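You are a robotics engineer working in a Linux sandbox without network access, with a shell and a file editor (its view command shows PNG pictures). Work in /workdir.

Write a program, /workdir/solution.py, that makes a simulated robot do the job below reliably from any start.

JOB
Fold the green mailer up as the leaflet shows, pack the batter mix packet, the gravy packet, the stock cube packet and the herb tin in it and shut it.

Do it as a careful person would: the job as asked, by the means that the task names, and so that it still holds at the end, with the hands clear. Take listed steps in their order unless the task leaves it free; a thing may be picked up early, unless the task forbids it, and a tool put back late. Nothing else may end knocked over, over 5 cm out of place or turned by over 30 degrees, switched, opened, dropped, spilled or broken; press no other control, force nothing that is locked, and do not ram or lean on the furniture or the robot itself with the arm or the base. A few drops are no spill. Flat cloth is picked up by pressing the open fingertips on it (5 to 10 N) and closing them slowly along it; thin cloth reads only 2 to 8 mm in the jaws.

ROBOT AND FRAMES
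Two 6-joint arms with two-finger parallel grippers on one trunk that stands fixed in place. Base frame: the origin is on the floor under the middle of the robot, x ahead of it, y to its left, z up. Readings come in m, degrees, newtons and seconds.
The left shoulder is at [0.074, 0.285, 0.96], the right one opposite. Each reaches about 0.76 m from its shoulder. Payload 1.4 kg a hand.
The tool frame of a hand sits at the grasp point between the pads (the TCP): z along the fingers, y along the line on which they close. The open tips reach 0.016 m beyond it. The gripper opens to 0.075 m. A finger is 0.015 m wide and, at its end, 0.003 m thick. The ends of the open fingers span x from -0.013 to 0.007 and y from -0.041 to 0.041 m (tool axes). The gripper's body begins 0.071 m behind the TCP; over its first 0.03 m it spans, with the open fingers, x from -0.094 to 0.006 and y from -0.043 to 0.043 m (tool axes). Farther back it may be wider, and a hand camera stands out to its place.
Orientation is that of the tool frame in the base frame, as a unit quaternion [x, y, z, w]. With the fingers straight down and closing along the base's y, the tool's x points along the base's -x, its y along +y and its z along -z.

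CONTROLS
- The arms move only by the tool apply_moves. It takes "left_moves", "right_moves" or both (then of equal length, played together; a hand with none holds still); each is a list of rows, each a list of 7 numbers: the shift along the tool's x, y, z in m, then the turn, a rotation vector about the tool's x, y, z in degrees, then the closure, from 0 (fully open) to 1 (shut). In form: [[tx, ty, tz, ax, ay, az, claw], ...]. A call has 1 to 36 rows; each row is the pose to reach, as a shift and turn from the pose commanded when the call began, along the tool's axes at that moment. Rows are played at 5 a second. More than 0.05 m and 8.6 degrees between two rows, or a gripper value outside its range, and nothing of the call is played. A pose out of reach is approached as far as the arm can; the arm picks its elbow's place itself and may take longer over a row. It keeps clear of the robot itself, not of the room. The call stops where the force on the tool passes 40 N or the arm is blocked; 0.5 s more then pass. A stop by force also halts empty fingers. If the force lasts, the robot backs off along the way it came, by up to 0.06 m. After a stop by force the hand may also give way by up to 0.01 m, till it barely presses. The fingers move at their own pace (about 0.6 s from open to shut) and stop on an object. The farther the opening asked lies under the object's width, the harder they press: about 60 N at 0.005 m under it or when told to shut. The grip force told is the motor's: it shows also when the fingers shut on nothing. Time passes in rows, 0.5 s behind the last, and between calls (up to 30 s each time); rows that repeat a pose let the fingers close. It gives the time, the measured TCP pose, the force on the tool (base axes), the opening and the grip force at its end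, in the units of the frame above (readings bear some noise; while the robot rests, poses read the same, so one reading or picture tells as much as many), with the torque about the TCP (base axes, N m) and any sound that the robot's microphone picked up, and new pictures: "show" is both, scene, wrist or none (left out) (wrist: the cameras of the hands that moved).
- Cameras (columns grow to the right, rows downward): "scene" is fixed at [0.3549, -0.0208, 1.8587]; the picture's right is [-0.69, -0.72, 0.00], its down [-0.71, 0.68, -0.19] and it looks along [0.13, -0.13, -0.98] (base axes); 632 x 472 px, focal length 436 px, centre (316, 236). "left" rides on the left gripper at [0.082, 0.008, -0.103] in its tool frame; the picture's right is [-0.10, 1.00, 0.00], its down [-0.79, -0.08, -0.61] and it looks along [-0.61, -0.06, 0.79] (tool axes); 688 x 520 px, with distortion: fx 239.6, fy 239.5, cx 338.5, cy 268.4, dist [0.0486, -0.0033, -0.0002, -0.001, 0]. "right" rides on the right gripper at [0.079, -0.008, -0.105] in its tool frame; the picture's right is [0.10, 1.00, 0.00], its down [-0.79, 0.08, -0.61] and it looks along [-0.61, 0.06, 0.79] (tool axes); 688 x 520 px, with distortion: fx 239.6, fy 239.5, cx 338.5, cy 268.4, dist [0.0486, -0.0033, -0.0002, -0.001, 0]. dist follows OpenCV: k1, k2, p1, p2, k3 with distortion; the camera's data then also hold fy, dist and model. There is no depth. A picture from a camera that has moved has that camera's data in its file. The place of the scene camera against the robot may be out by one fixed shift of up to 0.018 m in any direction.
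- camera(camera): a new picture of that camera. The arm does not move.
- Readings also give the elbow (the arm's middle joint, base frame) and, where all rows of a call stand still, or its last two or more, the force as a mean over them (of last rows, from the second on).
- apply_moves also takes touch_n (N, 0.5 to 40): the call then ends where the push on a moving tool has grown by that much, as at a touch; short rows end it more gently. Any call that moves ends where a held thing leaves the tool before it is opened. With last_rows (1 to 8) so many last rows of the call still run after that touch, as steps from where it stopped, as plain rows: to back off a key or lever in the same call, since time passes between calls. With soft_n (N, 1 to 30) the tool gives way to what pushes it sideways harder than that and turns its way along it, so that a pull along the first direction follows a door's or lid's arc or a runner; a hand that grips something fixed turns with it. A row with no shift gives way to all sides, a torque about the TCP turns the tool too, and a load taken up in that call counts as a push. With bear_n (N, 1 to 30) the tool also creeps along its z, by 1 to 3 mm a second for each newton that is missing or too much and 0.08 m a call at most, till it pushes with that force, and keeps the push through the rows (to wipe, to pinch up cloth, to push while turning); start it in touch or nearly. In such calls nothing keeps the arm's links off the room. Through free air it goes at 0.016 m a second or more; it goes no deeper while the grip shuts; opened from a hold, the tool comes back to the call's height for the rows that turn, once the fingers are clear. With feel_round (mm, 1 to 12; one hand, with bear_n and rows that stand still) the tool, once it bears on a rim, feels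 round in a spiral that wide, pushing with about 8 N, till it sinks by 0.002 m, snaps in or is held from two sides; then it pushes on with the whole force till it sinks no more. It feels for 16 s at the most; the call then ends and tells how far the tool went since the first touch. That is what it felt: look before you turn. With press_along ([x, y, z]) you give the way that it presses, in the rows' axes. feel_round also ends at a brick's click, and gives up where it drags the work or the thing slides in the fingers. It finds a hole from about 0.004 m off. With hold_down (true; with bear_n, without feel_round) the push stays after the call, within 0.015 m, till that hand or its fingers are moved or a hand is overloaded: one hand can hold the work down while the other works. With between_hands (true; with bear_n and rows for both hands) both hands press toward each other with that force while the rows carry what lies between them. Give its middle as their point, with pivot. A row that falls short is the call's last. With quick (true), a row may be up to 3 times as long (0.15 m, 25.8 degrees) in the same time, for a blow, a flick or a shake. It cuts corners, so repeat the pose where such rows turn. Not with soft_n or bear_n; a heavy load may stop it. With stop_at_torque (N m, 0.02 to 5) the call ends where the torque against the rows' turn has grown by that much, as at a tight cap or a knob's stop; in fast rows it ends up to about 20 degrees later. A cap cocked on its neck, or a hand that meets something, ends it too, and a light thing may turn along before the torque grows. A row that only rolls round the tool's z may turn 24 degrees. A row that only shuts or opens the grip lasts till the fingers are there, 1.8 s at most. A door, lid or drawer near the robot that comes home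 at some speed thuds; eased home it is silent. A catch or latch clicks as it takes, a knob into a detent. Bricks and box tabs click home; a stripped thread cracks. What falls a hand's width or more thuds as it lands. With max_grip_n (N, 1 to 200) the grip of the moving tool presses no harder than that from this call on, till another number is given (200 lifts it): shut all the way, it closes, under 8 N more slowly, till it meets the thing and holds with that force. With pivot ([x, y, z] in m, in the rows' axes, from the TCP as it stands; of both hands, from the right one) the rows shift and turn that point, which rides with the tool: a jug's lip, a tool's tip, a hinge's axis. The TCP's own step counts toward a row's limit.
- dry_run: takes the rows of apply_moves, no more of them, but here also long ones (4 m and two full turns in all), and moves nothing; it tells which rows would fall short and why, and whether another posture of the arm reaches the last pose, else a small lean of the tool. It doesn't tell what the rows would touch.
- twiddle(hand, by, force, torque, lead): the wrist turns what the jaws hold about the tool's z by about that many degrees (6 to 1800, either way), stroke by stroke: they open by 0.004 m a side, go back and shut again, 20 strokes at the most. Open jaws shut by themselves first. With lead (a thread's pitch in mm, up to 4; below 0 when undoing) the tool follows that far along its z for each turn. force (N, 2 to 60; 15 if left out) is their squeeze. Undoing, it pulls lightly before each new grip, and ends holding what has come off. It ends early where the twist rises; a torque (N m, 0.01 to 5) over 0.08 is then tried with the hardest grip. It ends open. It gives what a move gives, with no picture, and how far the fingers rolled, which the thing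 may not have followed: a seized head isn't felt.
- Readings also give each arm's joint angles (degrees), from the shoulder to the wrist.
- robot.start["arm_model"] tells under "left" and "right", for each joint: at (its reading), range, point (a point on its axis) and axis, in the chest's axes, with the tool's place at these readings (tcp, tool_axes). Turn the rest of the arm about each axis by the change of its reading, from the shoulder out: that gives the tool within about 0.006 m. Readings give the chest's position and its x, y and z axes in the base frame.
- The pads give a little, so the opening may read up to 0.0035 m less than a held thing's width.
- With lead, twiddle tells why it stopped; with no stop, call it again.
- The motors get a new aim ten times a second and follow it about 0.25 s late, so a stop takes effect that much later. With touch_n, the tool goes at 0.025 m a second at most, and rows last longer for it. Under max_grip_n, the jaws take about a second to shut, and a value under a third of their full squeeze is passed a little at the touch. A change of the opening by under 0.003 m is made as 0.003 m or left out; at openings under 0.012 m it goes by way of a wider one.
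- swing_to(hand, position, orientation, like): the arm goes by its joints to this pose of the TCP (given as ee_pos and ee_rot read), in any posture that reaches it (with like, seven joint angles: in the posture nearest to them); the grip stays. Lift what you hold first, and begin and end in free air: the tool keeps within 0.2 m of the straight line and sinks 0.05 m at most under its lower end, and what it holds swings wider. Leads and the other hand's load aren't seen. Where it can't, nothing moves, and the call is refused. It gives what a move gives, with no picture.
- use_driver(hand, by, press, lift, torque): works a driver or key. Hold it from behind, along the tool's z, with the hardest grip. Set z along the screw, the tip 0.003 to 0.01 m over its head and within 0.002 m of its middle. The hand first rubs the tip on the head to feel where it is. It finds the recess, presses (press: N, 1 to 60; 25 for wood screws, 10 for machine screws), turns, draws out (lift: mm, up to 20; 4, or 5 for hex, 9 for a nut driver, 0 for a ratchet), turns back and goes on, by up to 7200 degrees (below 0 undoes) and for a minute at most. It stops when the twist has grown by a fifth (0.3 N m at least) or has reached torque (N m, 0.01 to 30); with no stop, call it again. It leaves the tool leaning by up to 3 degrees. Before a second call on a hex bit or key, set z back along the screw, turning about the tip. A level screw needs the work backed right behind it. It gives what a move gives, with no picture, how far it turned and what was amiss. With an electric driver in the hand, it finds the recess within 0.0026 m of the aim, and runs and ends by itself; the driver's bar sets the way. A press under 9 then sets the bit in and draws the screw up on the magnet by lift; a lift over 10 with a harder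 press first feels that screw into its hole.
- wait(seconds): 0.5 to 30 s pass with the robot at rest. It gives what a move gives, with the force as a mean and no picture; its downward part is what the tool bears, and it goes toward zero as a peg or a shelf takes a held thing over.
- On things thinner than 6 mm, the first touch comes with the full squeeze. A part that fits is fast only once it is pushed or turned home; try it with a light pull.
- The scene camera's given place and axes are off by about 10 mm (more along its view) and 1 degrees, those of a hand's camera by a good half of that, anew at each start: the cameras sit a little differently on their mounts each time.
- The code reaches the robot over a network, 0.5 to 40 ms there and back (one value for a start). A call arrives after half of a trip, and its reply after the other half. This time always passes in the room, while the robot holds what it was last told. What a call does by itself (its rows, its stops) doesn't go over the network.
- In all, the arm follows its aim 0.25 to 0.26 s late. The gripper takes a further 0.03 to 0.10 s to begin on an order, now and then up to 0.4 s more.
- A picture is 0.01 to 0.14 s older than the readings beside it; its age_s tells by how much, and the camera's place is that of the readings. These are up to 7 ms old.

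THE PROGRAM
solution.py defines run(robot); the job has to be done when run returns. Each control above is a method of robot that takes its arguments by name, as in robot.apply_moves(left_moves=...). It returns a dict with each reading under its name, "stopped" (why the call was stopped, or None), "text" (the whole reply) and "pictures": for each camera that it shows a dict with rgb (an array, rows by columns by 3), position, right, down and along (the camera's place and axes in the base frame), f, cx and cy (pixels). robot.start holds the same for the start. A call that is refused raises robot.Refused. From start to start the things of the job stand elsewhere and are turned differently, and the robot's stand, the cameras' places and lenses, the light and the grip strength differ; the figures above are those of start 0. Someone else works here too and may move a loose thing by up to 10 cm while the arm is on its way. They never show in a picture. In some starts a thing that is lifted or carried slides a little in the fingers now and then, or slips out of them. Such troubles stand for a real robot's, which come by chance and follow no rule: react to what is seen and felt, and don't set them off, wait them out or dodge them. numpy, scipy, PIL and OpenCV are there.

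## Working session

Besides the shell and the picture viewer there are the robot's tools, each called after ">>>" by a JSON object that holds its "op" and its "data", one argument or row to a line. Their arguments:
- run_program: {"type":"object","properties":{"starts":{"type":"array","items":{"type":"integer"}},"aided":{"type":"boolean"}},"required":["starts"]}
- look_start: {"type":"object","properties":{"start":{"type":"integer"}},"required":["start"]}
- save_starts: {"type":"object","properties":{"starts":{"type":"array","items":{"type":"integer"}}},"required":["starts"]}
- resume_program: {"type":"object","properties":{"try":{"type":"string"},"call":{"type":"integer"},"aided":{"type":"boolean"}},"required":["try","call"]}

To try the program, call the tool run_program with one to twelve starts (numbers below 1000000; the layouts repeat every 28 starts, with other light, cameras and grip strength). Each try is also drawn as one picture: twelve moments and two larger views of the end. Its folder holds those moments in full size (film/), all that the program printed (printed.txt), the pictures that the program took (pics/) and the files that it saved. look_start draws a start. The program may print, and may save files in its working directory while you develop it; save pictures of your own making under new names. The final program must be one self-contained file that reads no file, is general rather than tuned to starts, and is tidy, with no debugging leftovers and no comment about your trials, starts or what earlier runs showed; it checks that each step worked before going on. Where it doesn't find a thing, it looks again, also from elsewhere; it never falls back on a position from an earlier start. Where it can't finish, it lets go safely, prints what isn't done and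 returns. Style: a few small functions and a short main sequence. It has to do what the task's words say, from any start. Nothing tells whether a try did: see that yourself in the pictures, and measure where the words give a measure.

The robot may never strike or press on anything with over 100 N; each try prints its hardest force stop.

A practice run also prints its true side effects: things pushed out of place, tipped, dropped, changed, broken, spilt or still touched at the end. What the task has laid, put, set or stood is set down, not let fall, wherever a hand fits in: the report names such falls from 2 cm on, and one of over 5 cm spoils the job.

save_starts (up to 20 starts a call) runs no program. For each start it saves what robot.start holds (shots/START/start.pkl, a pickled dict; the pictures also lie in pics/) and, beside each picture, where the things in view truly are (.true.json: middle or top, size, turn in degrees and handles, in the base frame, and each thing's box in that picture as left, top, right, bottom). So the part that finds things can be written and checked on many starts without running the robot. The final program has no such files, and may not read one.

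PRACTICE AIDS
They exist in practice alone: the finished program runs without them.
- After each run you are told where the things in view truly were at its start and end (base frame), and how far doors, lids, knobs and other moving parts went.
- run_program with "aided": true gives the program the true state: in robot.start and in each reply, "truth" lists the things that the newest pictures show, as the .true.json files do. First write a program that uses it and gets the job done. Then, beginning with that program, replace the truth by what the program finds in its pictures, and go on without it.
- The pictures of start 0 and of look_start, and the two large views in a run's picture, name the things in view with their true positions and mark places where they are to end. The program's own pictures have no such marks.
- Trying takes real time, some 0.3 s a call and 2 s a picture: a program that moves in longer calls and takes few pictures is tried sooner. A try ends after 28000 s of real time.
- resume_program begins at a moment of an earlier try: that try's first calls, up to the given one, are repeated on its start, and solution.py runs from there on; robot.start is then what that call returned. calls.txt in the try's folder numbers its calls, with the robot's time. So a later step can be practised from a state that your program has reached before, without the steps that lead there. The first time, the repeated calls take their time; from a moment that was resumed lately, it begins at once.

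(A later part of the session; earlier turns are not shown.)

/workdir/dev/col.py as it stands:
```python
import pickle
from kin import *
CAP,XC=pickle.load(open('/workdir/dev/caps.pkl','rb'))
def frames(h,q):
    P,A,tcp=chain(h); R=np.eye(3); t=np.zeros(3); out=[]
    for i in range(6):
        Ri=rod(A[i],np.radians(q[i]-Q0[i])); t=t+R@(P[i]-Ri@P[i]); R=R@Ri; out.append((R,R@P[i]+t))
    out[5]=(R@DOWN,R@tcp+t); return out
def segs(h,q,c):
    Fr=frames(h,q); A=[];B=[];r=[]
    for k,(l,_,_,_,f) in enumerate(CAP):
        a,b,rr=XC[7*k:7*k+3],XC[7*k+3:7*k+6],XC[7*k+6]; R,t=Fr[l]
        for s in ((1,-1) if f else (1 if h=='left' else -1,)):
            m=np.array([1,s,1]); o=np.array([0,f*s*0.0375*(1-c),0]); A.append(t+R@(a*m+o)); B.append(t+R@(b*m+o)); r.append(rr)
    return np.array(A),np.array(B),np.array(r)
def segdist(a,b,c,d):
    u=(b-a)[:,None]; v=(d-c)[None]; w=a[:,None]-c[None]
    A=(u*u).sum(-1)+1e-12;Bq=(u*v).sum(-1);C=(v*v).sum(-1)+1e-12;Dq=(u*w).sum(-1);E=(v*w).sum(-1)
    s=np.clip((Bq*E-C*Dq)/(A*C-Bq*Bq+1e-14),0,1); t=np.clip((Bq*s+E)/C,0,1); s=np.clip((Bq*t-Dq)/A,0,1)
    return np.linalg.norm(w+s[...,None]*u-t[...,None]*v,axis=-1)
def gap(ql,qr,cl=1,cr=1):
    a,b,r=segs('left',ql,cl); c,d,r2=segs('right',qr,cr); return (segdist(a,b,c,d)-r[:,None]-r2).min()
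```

```bash
cd /workdir; cat dev/wrap.py; cat dev/vis.py; grep -n "def roll3" -A48 dev/ops.py
```

```text
"""appended to the core for development runs: logging, saved views, checkpoints"""
import sys,os,pickle,traceback,time
sys.path.insert(0,'/workdir/dev')
from col import gap as _armgap
_TRUE={'front':'front wall','back':'back wall','lid':'lid','tuck':'tuck flap'}; _AB={'front':'F','back':'B','lid':'Lid','tuck':'Tk'}
for _h in SIDE:
    for _n,_a,_t in(('front ear','Fe','front ear'),('back ear','Be','back ear'),('wing','W','lid wing'),('outer','O','outer wall'),('top','T','wall top'),('inner','I','inner wall')):
        _TRUE[f'{_h} {_n}']=f'{_h} {_t}'; _AB[f'{_h} {_n}']=_h[0].upper()+_a
class _D: n=0; truth={}; shown={}; now={}; m=None; dep=0; t0=time.time(); where={}
def _log(*a):
    with open('log.txt','a') as f: print(*a,file=f)
def _f(v): return ' '.join(str(int(round(x))) for x in v)
def _tag():
    fr=sys._getframe(2); names=[]
    while fr:
        n=fr.f_code.co_name
        if not n.startswith(('_','<')) and n not in('move','until','run','grip'): names.append(n)
        if n=='run': break
        fr=fr.f_back
    return '<'.join(names[:2] if names and names[0] in('withdraw','press_on','travel','approach') else names[:1])
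class _Robot:
    def __init__(s,r): s.r=r; s.start=r.start; s.Refused=r.Refused; s.see(r.start)
    def see(s,r):
        _D.now={t['name'].replace('green mailer ',''):t for t in r.get('truth',[])}; _D.truth.update(_D.now)
    def __getattr__(s,k):
        def call(**kw):
            r=getattr(s.r,k)(**kw); _D.n+=1; s.see(r)
            for a,b in r.items():
                if 'out of reach' in a or 'leant' in a or a=='heard' or (a=='stopped' and b): _log(f'   !#{_D.n}',a[:40],str(b)[:110])
            if 'left_ee_pos' in r:
                g=_armgap(read_joints(r,'left'),read_joints(r,'right'),1-r['left_finger_gap']/.075,1-r['right_finger_gap']/.075)
                if g<.008: _log(f'   !#{_D.n} GAP',round(g*1000))
            return r
        return call
def _changes():
    t=''; m=_D.now.get('green mailer')
    if m:
        v=vec(m['centre'][0]*1000,m['centre'][1]*1000,m['yaw'])
        if _D.m is None: _D.m=v
        d=v-_D.m
        if abs(d).max()>1.9 or m['tilt']>2: t+=f" M+({_f(rz(-v[2])@vec(d[0],d[1],0)+d[2]*UP)} t{m['tilt']})"; _D.m=v
    for k,n in _TRUE.items():
        if n in _D.now and abs(_D.now[n]['now']-_D.shown.get(k,0))>1.9: _D.shown[k]=_D.now[n]['now']; t+=f" {_AB[k]}={_D.shown[k]:.0f}"
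    for n,x in _D.now.items():
        if 'packet' in n or 'tin' in n or 'tray' in n:
            v=vec(*(1000*vec(*x['centre'])-TABLE*UP),x.get('yaw',0),x.get('tilt',0))
            if abs(v-_D.where.setdefault(n,v)).max()>3: _D.where[n]=v; t+=f' {n[:5]}({_f(v)})'
    return t
def _state(arm):
    a,b=arm.aim(),arm.aim_at(arm.reading())
    return f"{arm.hand[0]}({_f(b.place)}) e({_f(b.place-a.place)}) F({_f(vec(*arm.rig.reply[arm.hand+'_contact_force'])@arm.rig.axes())}) g{arm.opening():.0f}"
_move,_grip,_update,_until,_near,_play=Rig.move,Arm.grip,Tracker.update,until,nearest_joints,Rig.play
def _m(s,paths,**k):
    _D.miss=0; _D.tag=_tag()
    try: _move(s,paths,**k)
    finally:
        c=_changes()
        if c or _D.miss or not _D.tag.startswith(('travel','withdraw')) or any(np.linalg.norm(a.felt_place()-a.aim().place)>14 for a in paths):
            _log(f'#{_D.n} {_D.tag}',' '.join(_state(a) for a in paths)+c,f'IK!{_D.miss:.0f}' if _D.miss else '')
def _p(s,orders,grip=None):
    _play(s,orders,grip)
    if any(v in getattr(_D,'tag','') for v in VERBOSE): _log(f'     #{_D.n}',' '.join(_state(a) for a in orders[0])+_changes())
def _g(s,*a,**k):
    _D.tag=''; _grip(s,*a,**k)
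    if not _tag().startswith('withdraw'): _log(f'#{_D.n} grip',_state(s)+_changes())
def _nj(hand,place,rot,point,errors):
    q=_near(hand,place,rot,point,errors); e=np.linalg.norm(turn_between(posture(hand,q+errors(q)).rot,rot))
    if e>1: _D.miss=max(getattr(_D,'miss',0),e)
    return q
def _u(T,views,unsure,touched):
    os.makedirs('v',exist_ok=True); t0=time.process_time()
    pack=lambda v:{**{k:(tuple(x) if k=='given' else x) for k,x in v.__dict__.items() if k not in('green','rgb')},'rgb':cv2.imencode('.png',v.rgb)[1]}
    pickle.dump(([pack(v) for v in views],{k:x for k,x in T.__dict__.items()},list(unsure),touched,_D.truth),open(f'v/{_D.n}.pkl','wb'))
    res=[]; st=Tracker.settle
    def spy(*a): res.append(st(*a)); return res[-1]
    tip=lambda v:(lambda P:rz(-T.frame()[1])@(P.tcp+P.rot@FINGERTIP-T.frame()[0]))(posture(v.camera,v.joints[v.camera]+T.joint_errors(v.camera,v.joints[v.camera])))
    a=tip(views[-1]) if views[-1].camera!='scene' else 0
    Tracker.settle=spy
    try: ok=_update(T,views,unsure,touched)
    finally: Tracker.settle=st
    t=f"#{_D.n} LOOK {''.join(v.camera[0] for v in views)} {' '.join(f'{x:.2f}' for x in res)}"
    if len(views)==1 and views[0].camera!='scene': t+=f' d({_f(tip(views[0])-a)})'
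    else: t+=f" at({_f(T['place'])})"
    m=_D.truth.get('green mailer')
    if m: t+=f" err({_f(T['place']-vec(m['centre'][0]*1000,m['centre'][1]*1000,m['yaw']))})"
    for k,n in _TRUE.items():
        tr=_D.truth.get(n,{}).get('now')
        if k in unsure or (tr is not None and abs(T[k][0]-tr)>7 and len(views)>1 and _AB[k][1:] not in('T','I')): t+=f" {_AB[k]}~{T[k][0]:.0f}"+(f"/{tr:.0f}" if tr is not None else '')
    _log(t+_changes()); return ok
def _save(rig,name):
    os.makedirs('st',exist_ok=True)
    arms={h:{k:(tuple(x) if k=='told' else x) for k,x in a.__dict__.items() if k!='rig'} for h,a in rig.arms.items()}
    own={k:x for k,x in rig.__dict__.items() if k not in('robot','arms','left','right','tracker')}; own['reply']={k:x for k,x in rig.reply.items() if k!='pictures'}
    pickle.dump((own,arms,rig.tracker.__dict__,_D.step,_D.n,_D.truth),open(f'st/{_D.n}.pkl','wb'))
    _log(f'== #{_D.n} {name} t={rig.reply["clock"]:.0f} real={time.time()-_D.t0:.0f}')
class _Halt(BaseException): pass
def until(rig,done,action,*args):
    def _act(*a):
        name=' '.join([action.__name__]+[x if isinstance(x,str) else x.hand for x in args if isinstance(x,(str,Arm))]+[str(a[-1])])
        _save(rig,name)
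        if STOP and re.search(STOP,name): raise _Halt
        action(*a)
    _act.__name__=action.__name__; _until(rig,done,_act,*args)
Rig.move,Arm.grip,Tracker.update,nearest_joints,Rig.play=_m,_g,_u,_nj,_p
def _load(rig,path):
    own,arms,T,first,_D.n,_D.truth=pickle.load(open(path,'rb')); rig.__dict__.update(own); rig.tracker.__dict__.update(T)
    for h,a in arms.items(): rig.arms[h].__dict__.update(a); rig.arms[h].told=Aim(*a['told'])
    _D.shown={k:_D.truth[n]['now'] for k,n in _TRUE.items() if n in _D.truth}; return first
def run(robot):
    rig=Rig(_Robot(robot)); first=_load(rig,RESUME) if RESUME else 0
    try:
        for _D.step in range(first,len(STEPS)):
            if _D.step in SKIP: continue
            if _D.step>first: _save(rig,'STEP '+STEPS[_D.step][0])
            STEPS[_D.step][1](rig)
        _save(rig,'END')
    except _Halt: pass
    except Exception as e: _log('EXC',repr(e),[(x.name,x.lineno) for x in traceback.extract_tb(e.__traceback__) if not x.name.startswith(('_','until'))][-4:])
    print(open('log.txt').read().strip().split('\n')[-1][:200])
RESUME=STOP=None; VERBOSE=(); SKIP=()
import sys,pickle,json,time,glob,os; sys.path.insert(0,'/workdir/dev')
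from core import *
from PIL import Image
np.set_printoptions(precision=2,suppress=True,linewidth=220)
TRUE={'front':'front wall','back':'back wall','lid':'lid','tuck':'tuck flap'}
for h in SIDE: TRUE.update({f'{h} front ear':f'{h} front ear',f'{h} back ear':f'{h} back ear',f'{h} wing':f'{h} lid wing',f'{h} outer':f'{h} outer wall',f'{h} top':f'{h} wall top',f'{h} inner':f'{h} inner wall'})
AB={'front':'F','back':'B','lid':'Lid','tuck':'Tk'}
for h in SIDE: AB.update({f'{h} {n}':h[0].upper()+a for n,a in(('front ear','Fe'),('back ear','Be'),('wing','W'),('outer','O'),('top','T'),('inner','I'))})
def overlay(T,v):
    im=np.ascontiguousarray(v.rgb.copy()); lens=T.lens(v)[0]; E=v.edges(lens,T.shape(),T.balls(v)); st,S=v.edge_strength(lens,E,2)
    for u,o,s in zip(v.pixels(lens,E.points),E.open,S.max(axis=1,initial=0)):
        cv2.circle(im,(int(u[0]*16),int(u[1]*16)),18,((255,255,0) if o else (0,255,255)) if s>.035 else (255,0,255),-1,cv2.LINE_AA,4)
    return im if v.camera=='scene' else im[::-1,::-1]
def sheet(ims,name,cols=2,sc=1):
    ims=[cv2.resize(np.ascontiguousarray(i),None,fx=sc,fy=sc,interpolation=cv2.INTER_AREA) for i in ims]
    h,w=max(i.shape[0] for i in ims),max(i.shape[1] for i in ims); W=np.zeros((h*((len(ims)+cols-1)//cols),w*cols,3),np.uint8)
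    for k,i in enumerate(ims): W[h*(k//cols):h*(k//cols)+i.shape[0],w*(k%cols):w*(k%cols)+i.shape[1]]=i
    Image.fromarray(W).save(f'/workdir/view/{name}.png')
def tip_in_box(T,h,q):
    P=posture(h,q+T.joint_errors(h,q)); o,yaw=T.frame(); return rz(-yaw)@(P.tcp+P.rot@FINGERTIP-o)
def load(run,n):
    "views, tracker (before the update), unsure, touched, true angles, truth"
    packed,td,unsure,touched,truth=pickle.load(open(glob.glob(f'/workdir/runs/{run}/v/{n}.pkl')[0],'rb')); views=[]
    for p in packed:
        v=View.__new__(View); v.__dict__.update(p); v.given=Lens(*p['given']); v.rgb=cv2.imdecode(p['rgb'],1); v.green=greenness(v.rgb); views.append(v)
    T=Tracker(); T.__dict__.update(td)
    return views,T,unsure,touched,{k:truth[n]['now'] for k,n in TRUE.items() if n in truth},truth
231:def roll3(s,O0,Y=-12,beta=28):
232-    n='RL'[s<0]; out=[]
233-    def pt(O,T,I,l,al,g,f=0):
234-        A={n+'O':O,n+'T':T,n+'I':I}; R,t=place(A)[n+'I']; Rt=rx(beta)@lean(90,90+90*s,al)
235-        out.append((R@[s*(180+l),Y,-2]+t-s*g/2*Rt[:,1],Rt,1-g/75,f*R[:,2],A))
236-    for O in np.linspace(O0,90,8): pt(O,16,10,np.interp(O,[30,70],[52,40]),np.interp(O,[30,90],[22,25]),np.interp(O,[45,90],[0,40]),np.interp(O,[O0,50],[0,2]))
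237-    for T in np.linspace(30,100,6): pt(90,T,10,40,np.interp(T,[50,100],[24,15]),np.interp(T,[20,80],[50,66]),np.interp(T,[20,40],[5,4]))
238-    for I in np.linspace(25,88,5): pt(90,np.interp(I,[50,88],[100,92]),I,np.interp(I,[10,55],[40,52]),np.interp(I,[10,75],[15,0]),np.interp(I,[10,40,60,88],[66,60,44,16]),3)
239-    return out
240-def side_wall3(b,s,O0):
241-    h='left' if s<0 else 'right'; W=[w[:4] for w in roll3(s,O0)]; P,R=W[0][:2]; b.use(h,0)
242-    b.mv('under',step=6,turn=5,track=3,fstep=3,hold=0,max_grip_n=15,**{h:W[0]})
243-    for a,c in((0,4),(4,8),(8,10),(10,12),(12,14),(14,15),(15,16),(16,17),(17,18),(18,19)): b.mv(f'roll{c}',step=10,turn=8,track=2,hold=0,**{h:W[a:c]})
244-    b.play({h:[(*b.cmd[h],1)]*8},'squeeze',max_grip_n=25)
245-def roll4(s,O0,Y=-10,beta=33,l0=15):
246-    n='RL'[s<0]; out=[]
247-    def pt(O,T,I,l,al,g,f=0):
248-        A={n+'O':O,n+'T':T,n+'I':I}; R,t=place(A)[n+'I']; Rt=rx(beta)@lean(90,90+90*s,al)
249-        return (R@[s*(180+l),Y,-2]+t-s*g/2*Rt[:,1],Rt,1-g/75,f*R[:,2])
250-    out.append([pt(O,16,10,np.interp(O,[30,70],[52,40]),np.interp(O,[30,90],[22,25]),np.interp(O,[45,90],[0,40]),np.interp(O,[O0,50],[0,2])) for O in np.linspace(O0,90,8)])
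251-    out.append([pt(90,30,10,38,24,50,4),pt(90,45,10,32,22,50,5),pt(90,60,10,24,20,50,6)])
252-    out.append([pt(90,75,8,l0+2,18,50,9)]); out.append([pt(90,90,8,l0,15,50,12)]); out.append([pt(90,105,8,l0,15,50,15)]); out.append([pt(90,115,8,l0,15,50,18)]*6)
253-    out.append([pt(90,105,15,30,15,56,6),pt(90,100,35,42,12,60,4)])
254-    out.append([pt(90,100,55,48,6,48,3),pt(90,95,75,48,0,30,3)])
255-    out.append([pt(90,92,88,48,0,16,3)])
256-    return out
257-def side_wall4(b,s,O0):
258-    h='left' if s<0 else 'right'; W=roll4(s,O0); b.use(h,0)
259-    b.mv('under',step=6,turn=5,track=3,fstep=3,hold=0,max_grip_n=15,**{h:W[0][0]})
260-    for i,w in enumerate(W): b.mv(f'roll{i}',step=10,turn=8,track=2,hold=0,**{h:w})
261-    b.play({h:[(*b.cmd[h],1)]*8},'squeeze',max_grip_n=25)
262-def press_ears(b,N=14):
263-    h='left'; A=angs(b); R=lean(180,0,50); b.use(h,0,x=-23,z=-2); g=66
264-    def pose(B):
265-        Pb=onp('LBe',-105-34,126,0,{'B':B,'LBe':90}); return np.array([-106,Pb[1]-g/2-2,Pb[2]])
266-    goto(b,h,pose(A['B'])+[-20,0,70],R,1-g/75); b.mv('over',**{h:(pose(A['B'])+[0,0,10],None,None)}); b.both('e0')
267-    b.mv('touch',step=4,track=2,cap=1,**{h:[(pose(A['B']),None,None),(None,None,None,(0,0,-3))]}); b.both()
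268-    b.mv('raise',step=4,track=2,cap=3,verbose=True,**{h:[(pose(a),None,None,(0,-1,-5)) for a in np.linspace(A['B'],91,3)[1:]]})
269-    b.mv('set',fstep=3,hold=3,**{h:(None,None,None,(0,0,-N))})
270-def press_top(b,s,N=(8,14,20)):
271-    h='left' if s<0 else 'right'; X=np.array([s,1,1]); R=lean(180,180,15) if s>0 else lean(180,0,20)
272-    b.mv('up',step=15,**{h:(X*(104,-22,100),rx(20)@lean(90),None)}); b.mv('turn',turn=8,**{h:(X*(104,-12,105),R,.5)}); b.both('p0')
273-    b.mv('down',step=6,track=2,cap=1,**{h:[(X*(102,-8,80),None,None),(X*(102,-8,70),None,None),(None,None,None,(0,0,-3))]}); b.both(f'p1{s}')
274-    for f in N: b.mv(f'press{f}',fstep=3,hold=2,keep=True,**{h:(None,None,None,(0,0,-f))})
275-def seat(b,s):
276-    h='left' if s<0 else 'right'; X=np.array([s,1,1]); R=rx(26)@lean(90)
277-    b.mv('loose',hold=2,**{h:(None,None,1-18/75,(0,0,0))})
278-    b.mv('up',step=10,track=2,**{h:(X*(105,-10,36),R,None)})
279-    b.mv('seat',step=2,hold=2,max_grip_n=8,**{h:[(None,None,1),(X*(105,-10,22),None,1)]})
```

```bash
cd /workdir; sed -n 353,420p src_091/e_fold.py; for r in runs/090_start* runs/091_start*; do echo == $r; grep -n "fold_side\|lift_side\|roll_side\|seat_side" $r/log.txt | cut -c1-200 | head -24; done
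```

```text
def roll_side(rig, arm):
    """Raise the outer wall from below, and bend the inner wall over the ears between the open jaws."""
    outer, top, inner = (f'{arm.hand} {part}' for part in ('outer', 'top', 'inner'))

    def leaning(tilt, forward=28):
        return rx(forward) @ lean(90, 90 + 90 * arm.side, tilt)

    def raising(angle, reach, tilt, force):
        shape = Shape({outer: angle})
        return Aim(shape.point(outer, arm.side * (108 + reach), -12, -4),
                   leaning(tilt, np.interp(angle, [30, 90], [0, 28])), 0, force * shape.inward(outer))

    def bending(top_angle, inner_angle, reach, tilt, gap, force):
        shape, rot = Shape({outer: 90, top: top_angle, inner: inner_angle}), leaning(tilt)
        place = shape.point(inner, arm.side * (180 + reach), -12, -2) - arm.side * gap / 2 * rot[:, 1]
        return Aim(place, rot, gap, force * shape.inward(inner))

    arm.move(Aim(arm.mirrored(258, -12, 9), leaning(42, 0), 0), step=12, track=3, grip=15)
    for crease in (outer, top, inner):
        rig.expect(crease, 90)
    path = [raising(*row) for row in ((3.5, 125, 42, 0), (5, 92, 42, 0), (12, 84, 42, 2), (22, 68, 40, 4), (32, 56, 38, 5),
                                      (45, 54, 35, 4), (60, 54, 32, 4), (75, 54, 28, 4), (90, 54, 25, 4), (90, 72, 25, 3))]
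    arm.move(*path, step=10, turn_step=8, track=2, hold=0)
    path = [bending(*row) for row in ((35, 8, 25, 24, 30, 4), (45, 10, 40, 24, 55, 4), (58, 10, 40, 23, 60, 4),
                                      (72, 10, 40, 20, 64, 4), (86, 10, 40, 18, 66, 4), (100, 10, 40, 15, 66, 4),
                                      (100, 25, 42, 12, 63, 3), (96, 42, 44, 8, 58, 3), (90, 60, 44, 5, 46, 3),
                                      (86, 78, 42, 1, 32, 3))]
    arm.move(*path, step=10, turn_step=8, track=2, hold=0)
    for squeeze in (25, 35, 45, 55):
        arm.move(Aim(arm.mirrored(104, -12, 32), leaning(0), 0, NO_FORCE), step=4, hold=6, grip=squeeze)
        if arm.opening() < 12:
            break


def seat_side(rig, arm):
    """Stroke the doubled wall down between the jaws, and press on its top, till both tabs have clicked."""
    arm.grip(18, rows=3)
    arm.move(Aim(arm.mirrored(105, -10, 38)), step=10, track=2)
    arm.grip(0, 8)
    arm.move(Aim(arm.mirrored(105, -10, 22)), step=2, hold=2)
    arm.withdraw(gap=38)
    if rig.clicks[arm.hand] < 2:
        press_on(arm, Aim(arm.mirrored(102, -5, 70), lean(180, 90 + 90 * arm.side, 20), 38), 16)
        arm.withdraw()


def flatten_left_wing(rig, effort):
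    """Bend the wing that lifted the lid back out of the side wall's way."""
    arm, rot = rig.left, lean(160, 75, 40)
    grip_front(rig.right, 45, 13)
    arm.approach(Aim(vec(-150, 0, 165), rot, 0))
    rig.expect('left wing', 0)
    arm.move(Aim(vec(-138, 30, 148)), Aim(vec(-138, 100 + 5 * effort, 148)), step=12, track=3)
    rig.wait(2)
    arm.move(Aim(vec(-140, 40, 150)), Aim(vec(-170, 0, 165)), hold=0)
    rig.right.withdraw(gap=30)


def fold_side(rig, arm, effort):
    if arm is rig.right:
        grip_front(rig.right, 74, 6)
        hold_back_upright(rig)
        rig.right.withdraw(gap=30)
    else:
        until(rig, lambda: rig.angle('left wing') < 7, flatten_left_wing)
        grip_front(rig.right, 45, 13)
    rig.listening_to = arm.hand
    for harder in range(4):
== runs/090_start21
== runs/091_start12
== runs/091_start21
158:== #405 fold_side right 0 t=576 real=921
168:#425 withdraw<fold_side r(66 -66 121) e(-6 5 4) F(0 0 0) g30 B=90 
170:#428 lift_side_edge r(259 -12 11) e(1 -2 -3) F(0 0 0) g0 
171:#431 lift_side_edge r(259 -11 0) e(1 -1 0) F(1 -2 4) g0 
172:#432 lift_side_edge r(239 -12 2) e(-7 -2 1) F(6 -3 1) g0 l(-105 15 23) e(3 -9 -7) F(-2 -4 16) g2 
173:#433 lift_side_edge r(182 -10 67) e(-14 0 1) F(1 2 0) g0 l(-106 15 22) e(3 -9 -8) F(-2 -3 13) g2 M+(-3 -2 -1 t0) LBe=91 LW=23 RO=7 RT=59 RI=12 
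174:#434 lift_side_edge r(269 -13 32) e(-1 -3 -3) F(-1 2 -1) g0 l(-107 15 22) e(1 -9 -8) F(1 -3 13) g2 RT=29 RI=3 
176:#438 roll_side r(257 -13 8) e(-1 -1 -1) F(-1 -1 1) g0 
177:#450 roll_side r(118 -15 66) e(6 -3 -8) F(1 0 -1) g0 M+(-12 -3 -1 t0) LFe=97 LBe=95 RBe=89 RO=70 
178:#457 roll_side r(100 11 72) e(-3 23 45) F(12 -5 25) g32 M+(-3 -1 -1 t0) RFe=100 RBe=99 RW=-3 RO=91 RT=63 RI=-0 
179:#458 roll_side r(87 12 74) e(-17 24 42) F(4 -3 13) g0 RFe=96 RBe=95 
181:#460 seat_side r(97 14 75) e(-8 24 37) F(3 -1 13) g18 
183:#462 seat_side r(89 14 74) e(-16 24 52) F(3 -4 20) g0 
184:#463 withdraw<seat_side r(89 14 73) e(-16 24 51) F(4 -4 20) g0 RT=63 
185:#465 withdraw<seat_side r(111 -5 88) e(6 5 -9) F(0 1 0) g38 RBe=90 RT=50 
188:#469 press_on<seat_side r(104 -7 79) e(2 -2 -1) F(0 0 1) g38 
189:#472 press_on<seat_side r(102 -6 73) e(0 -1 3) F(1 0 13) g38 RT=59 RI=7 
190:#473 press_on<seat_side r(104 -8 68) e(2 -3 -2) F(1 1 23) g38 RT=67 RI=3 
191:#475 withdraw<seat_side r(100 -3 145) e(-2 2 0) F(0 0 0) g38 RT=46 
192:#476 withdraw<fold_side l(-93 23 24) e(-5 -4 -7) F(-2 0 1) g2 M+(3 1 0 t0) RT=37 
193:#478 withdraw<fold_side l(-91 35 109) e(-3 8 4) F(-1 0 -1) g30 LFe=89 LBe=86 RBe=86 RO=51 
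196:== #483 fold_side right 1 t=683 real=1157
208:#503 withdraw<fold_side r(75 -71 121) e(-4 3 4) F(0 0 0) g30 M+(4 9 4 t0) F=58 B=84 LBe=85 RFe=82 RI=20 
209:#510 roll_side r(260 -11 7) e(2 1 -2) F(0 1 1) g0 M+(3 5 2 t0) LBe=83 RO=14 RT=14 RI=15 
== runs/091_start7
== runs/091_start9
132:== #321 fold_side right 0 t=453 real=707
143:#343 lift_side_edge r(257 -12 13) e(-1 -2 -1) F(-1 -1 2) g0 
144:#346 lift_side_edge r(257 -10 1) e(-1 0 1) F(0 1 7) g0 
145:#347 lift_side_edge r(240 -12 2) e(-6 -2 1) F(8 -2 3) g0 l(-103 18 25) e(4 -5 -5) F(-3 -2 15) g2 
146:#348 lift_side_edge r(186 -13 67) e(-11 -3 2) F(2 0 0) g0 l(-104 18 25) e(4 -5 -5) F(-2 -3 14) g2 M+(-2 -1 -1 t0) RO=2 RT=61 RI=14 
147:#349 lift_side_edge r(269 -12 32) e(-1 -2 -3) F(-2 2 -1) g0 l(-106 18 25) e(1 -5 -5) F(1 -1 13) g2 RT=30 RI=3 
149:#353 roll_side r(258 -12 9) e(0 0 0) F(-1 0 2) g0 
150:#365 roll_side r(124 -18 55) e(12 -6 -18) F(5 -1 -3) g0 M+(-24 -23 -11 t2) B=84 LFe=105 LBe=106 RW=6 RO=49 RT=35 
151:#372 roll_side r(112 3 32) e(8 15 5) F(7 -1 4) g34 M+(-51 -33 -7 t0) LFe=90 LBe=123 RW=-55 RO=47 RT=46 RI=8 
153:#373 roll_side r(110 -21 24) e(6 -9 -8) F(3 -2 1) g0 M+(-4 -16 -11 t0) LBe=131 RW=-71 RT=29 RI=3 
155:#375 seat_side r(113 -21 27) e(8 -11 -11) F(1 -2 0) g18 
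157:#377 seat_side r(107 -17 22) e(2 -7 0) F(2 -1 0) g0 RW=-75 
159:#380 withdraw<seat_side r(110 -13 92) e(5 -3 -5) F(1 1 -1) g38 M+(-2 -5 -4 t0) B=82 LBe=134 RW=-72 
169:#389 press_on<seat_side r(143 86 131) e(41 91 51) F(24 13 14) g38 M+(-6 -2 -1 t2) F=92 B=86 RW=-31 
174:#394 press_on<seat_side r(141 78 109) e(39 83 39) F(17 3 15) g38 M+(-3 -1 0 t2) LBe=136 RW=-10 
176:#395 press_on<seat_side r(148 85 89) e(0 0 0) F(5 0 4) g38 M+(-2 -3 1 t2) B=84 
181:== #406 fold_side right 1 t=566 real=948
201:#424 withdraw<fold_side r(76 -67 71) e(3 -4 30) F(-1 0 -1) g2 
204:#426 withdraw<fold_side r(56 -75 113) e(-18 -11 -3) F(-2 -1 0) g30 B=88 IK!2
209:#433 roll_side r(154 -45 76) e(-104 -33 67) F(-2 1 3) g0 
223:#445 roll_side r(73 -80 127) e(-39 -68 54) F(2 1 -1) g0 
236:#452 roll_side r(79 -78 119) e(-27 -66 93) F(2 1 -2) g40 IK!13
238:#453 roll_side r(102 -120 173) e(-5 -109 142) F(-2 -1 0) g0 IK!14
242:#455 seat_side r(103 -120 177) e(-3 -110 139) F(-3 -2 -1) g18 
```

```bash
cd /workdir; grep -n "^def " dev/ops.py | tr '\n' ' '; echo; grep -n "def pinch_side\|def side_pinch\|def lift_side\|def pre_side" -A22 dev/ops.py | cut -c1-240; for r in 072 077 079; do for d in runs/${r}_start*; do echo "== $d"; tail -12 $d/solution.py | cut -c1-260; done; done
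```

```text
2:def hd(a): return np.array([cosd(a),sind(a),0]) 34:def pinch(b,h,A,d,roll,rot,N=14,grip=8,xl=0): 38:def reframe(b,o=None,yaw=None): 42:def goto(b,h,P,R,claw=None,tag='goto'): 45:def hold(b,h,P,R,N=16): 48:def release(b,h,d=(0,0,90)): 50:def guard(f): 56:def raise_wall(b,h,A,d,roll,rot,N=14,grip=8,xl=0,tries=3): 63:def back_wall(b,top=143): 84:def front_wall(b,top=139,X=-30): 98:def slerp(Ra,Rb,f): return Ra@rv(f*Rot.from_matrix(Ra.T@Rb).as_rotvec(degrees=True)) 99:def onp(n,x,y,off,ang): 101:def angs(b): return {**getattr(b,'A0',{}),**{v:b.truth[k]['now'] for k,v in SHORT.items() if k in b.truth},**eval('dict(%s)'%os.environ.get('ANG',''))} 102:def base_hold(b,h,N=11): 104:def ear(b,n,E1=142,rho=24,e=44): 113:def roll_path(s,phi0,Y=-14,l=46): 121:def side_wall(b,s): 127:def grip_front(b,h,F=84,N=6,X=60,tilt=25): 133:def let_go(b,h,up=90): 136:def carry(b,h,o,yaw=-90): 139:def back_ear(b,s): 147:def hold_back(b,B=87,N=7): 154:def roll2(s,I0,Y=-10,beta=24,P=3,Q=2.5): 163:def pinch2(b,h,E,d,roll,rot,N=16,grip=9,xl=0,over=5,leave=True,y=20,need=0): 176:def natural(b,h,P,roll=0,t0=0): 179:def slide(b,o,yaw=-90,sy=1): 191:def back_wall2(b,top=143): 210:def front_wall2(b,top=139,X=-30): 223:def edge_lift(b,s,holder,Y=-10,f=8,top=42): 231:def roll3(s,O0,Y=-12,beta=28): 240:def side_wall3(b,s,O0): 245:def roll4(s,O0,Y=-10,beta=33,l0=15): 257:def side_wall4(b,s,O0): 262:def press_ears(b,N=14): 270:def press_top(b,s,N=(8,14,20)): 275:def seat(b,s): 281:def edge_lift2(b,s,holder,Y=-10,f=8): 290:def roll5(s,T0,Y=-12,beta=28): 300:def side_wall5(b,s,T0): 305:def roll6(s,Y=-12,beta=28): 320:def side_wall6(b,s): 325:def wing_back(b,Y=102): 329:def wing(b,s,W1=155,d=45,u=70,back=18): 341:def tk(L,T,f=0,t=42,X=-35,off=-4): 343:def ld(L,f=0,r=65,X=55,off=-3): 345:def close_lid(b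): 353:def tuck_in(b): 362:def lid_grip(b,top=55,X=-35): 371:def lid_down(b): 376:def tuck_in(b): 385:def lid_take(b,L=48): 392:def tuck_in(b): 400:def tk2(L,T,f=0,t=42,X=35,off=-4,dz=0): 402:def hold_top(b,N=18,Y=25): 406:def shut2(b): 418:def shut3(b): 429:def tpt(L,T,t,X,off): 431:def twist(b,X=10): 441:def overtuck(b,X=10,top=150): 448:def lpt(L,r,X,off): 450:def straddle(b,X=25): 462:def fork(b,X=25,top=140): 
== runs/072_start21
    back_wall(b); reframe(b); b.mv(left=PL,right=PR); b.both('s1')
    grip_front(b,'left',F=88,X=85,tilt=33); carry(b,'left',(.385,.164)); b.both(); reframe(b)
    ear(b,'RFe',152); b.both(); reframe(b); back_ear(b,1); b.mv(right=PR); b.both('s2')
    let_go(b,'left'); b.mv(left=PL); reframe(b)
    grip_front(b,'right',F=88,X=73,tilt=30); b.both(); reframe(b)
    ear(b,'LFe',152); b.both(); reframe(b); back_ear(b,-1); b.both('s3'); reframe(b)
    hold_back(b,N=14); let_go(b,'right'); b.mv(right=((220,-20,150),lean(90,180,35),1)); b.both('s4'); reframe(b)
    edge_lift(b,1,'left')
    if angs(b)['RO']<10: return
    side_wall3(b,1,32); b.both('s6')
    b.mv('unload',right=(None,None,None,(0,0,0)))
    b.play({'right':[(*b.cmd['right'],.5)]*4},'open'); b.both('s7')
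== runs/077_start21
import sys,time; sys.path.insert(0,'/workdir/dev')
from ops import *
@guard
def run(robot):
    b=Bot3(robot,'/workdir/runs/075_start21/st/386.pkl'); reframe(b)
    release(b,'right',(-20,-30,50)); grip_front(b,'right',F=89,X=45,tilt=30,N=13)
    edge_lift2(b,-1,'right',f=7); b.both('l0')
    if angs(b)['LT']<10: return
    side_wall5(b,-1,angs(b)['LT']); b.both('l1'); seat(b,-1); b.both('l2')
    if angs(b)['LT']+angs(b)['LI']<170: return
    press_top(b,-1,(8,14)); release(b,'left',(-60,-20,80)); b.both('l3')
== runs/079_start21
import sys,time; sys.path.insert(0,'/workdir/dev')
from ops import *
@guard
def run(robot):
    b=Bot3(robot,'/workdir/runs/077_start21/st/405.pkl'); reframe(b)
    b.mv(left=((-262,-10,130),None,None)); wing_back(b); b.both('w1'); b.mv(left=((-262,-10,90),lean(90,0,42),1))
    if angs(b)['LW']>6: return
    side_wall6(b,-1); b.both('l1')
    if angs(b)['LT']+angs(b)['LI']<160: return
    seat(b,-1); b.both('l2')
    press_top(b,-1,(8,14)); release(b,'left',(-60,-20,80)); let_go(b,'right'); b.both('l3')
```

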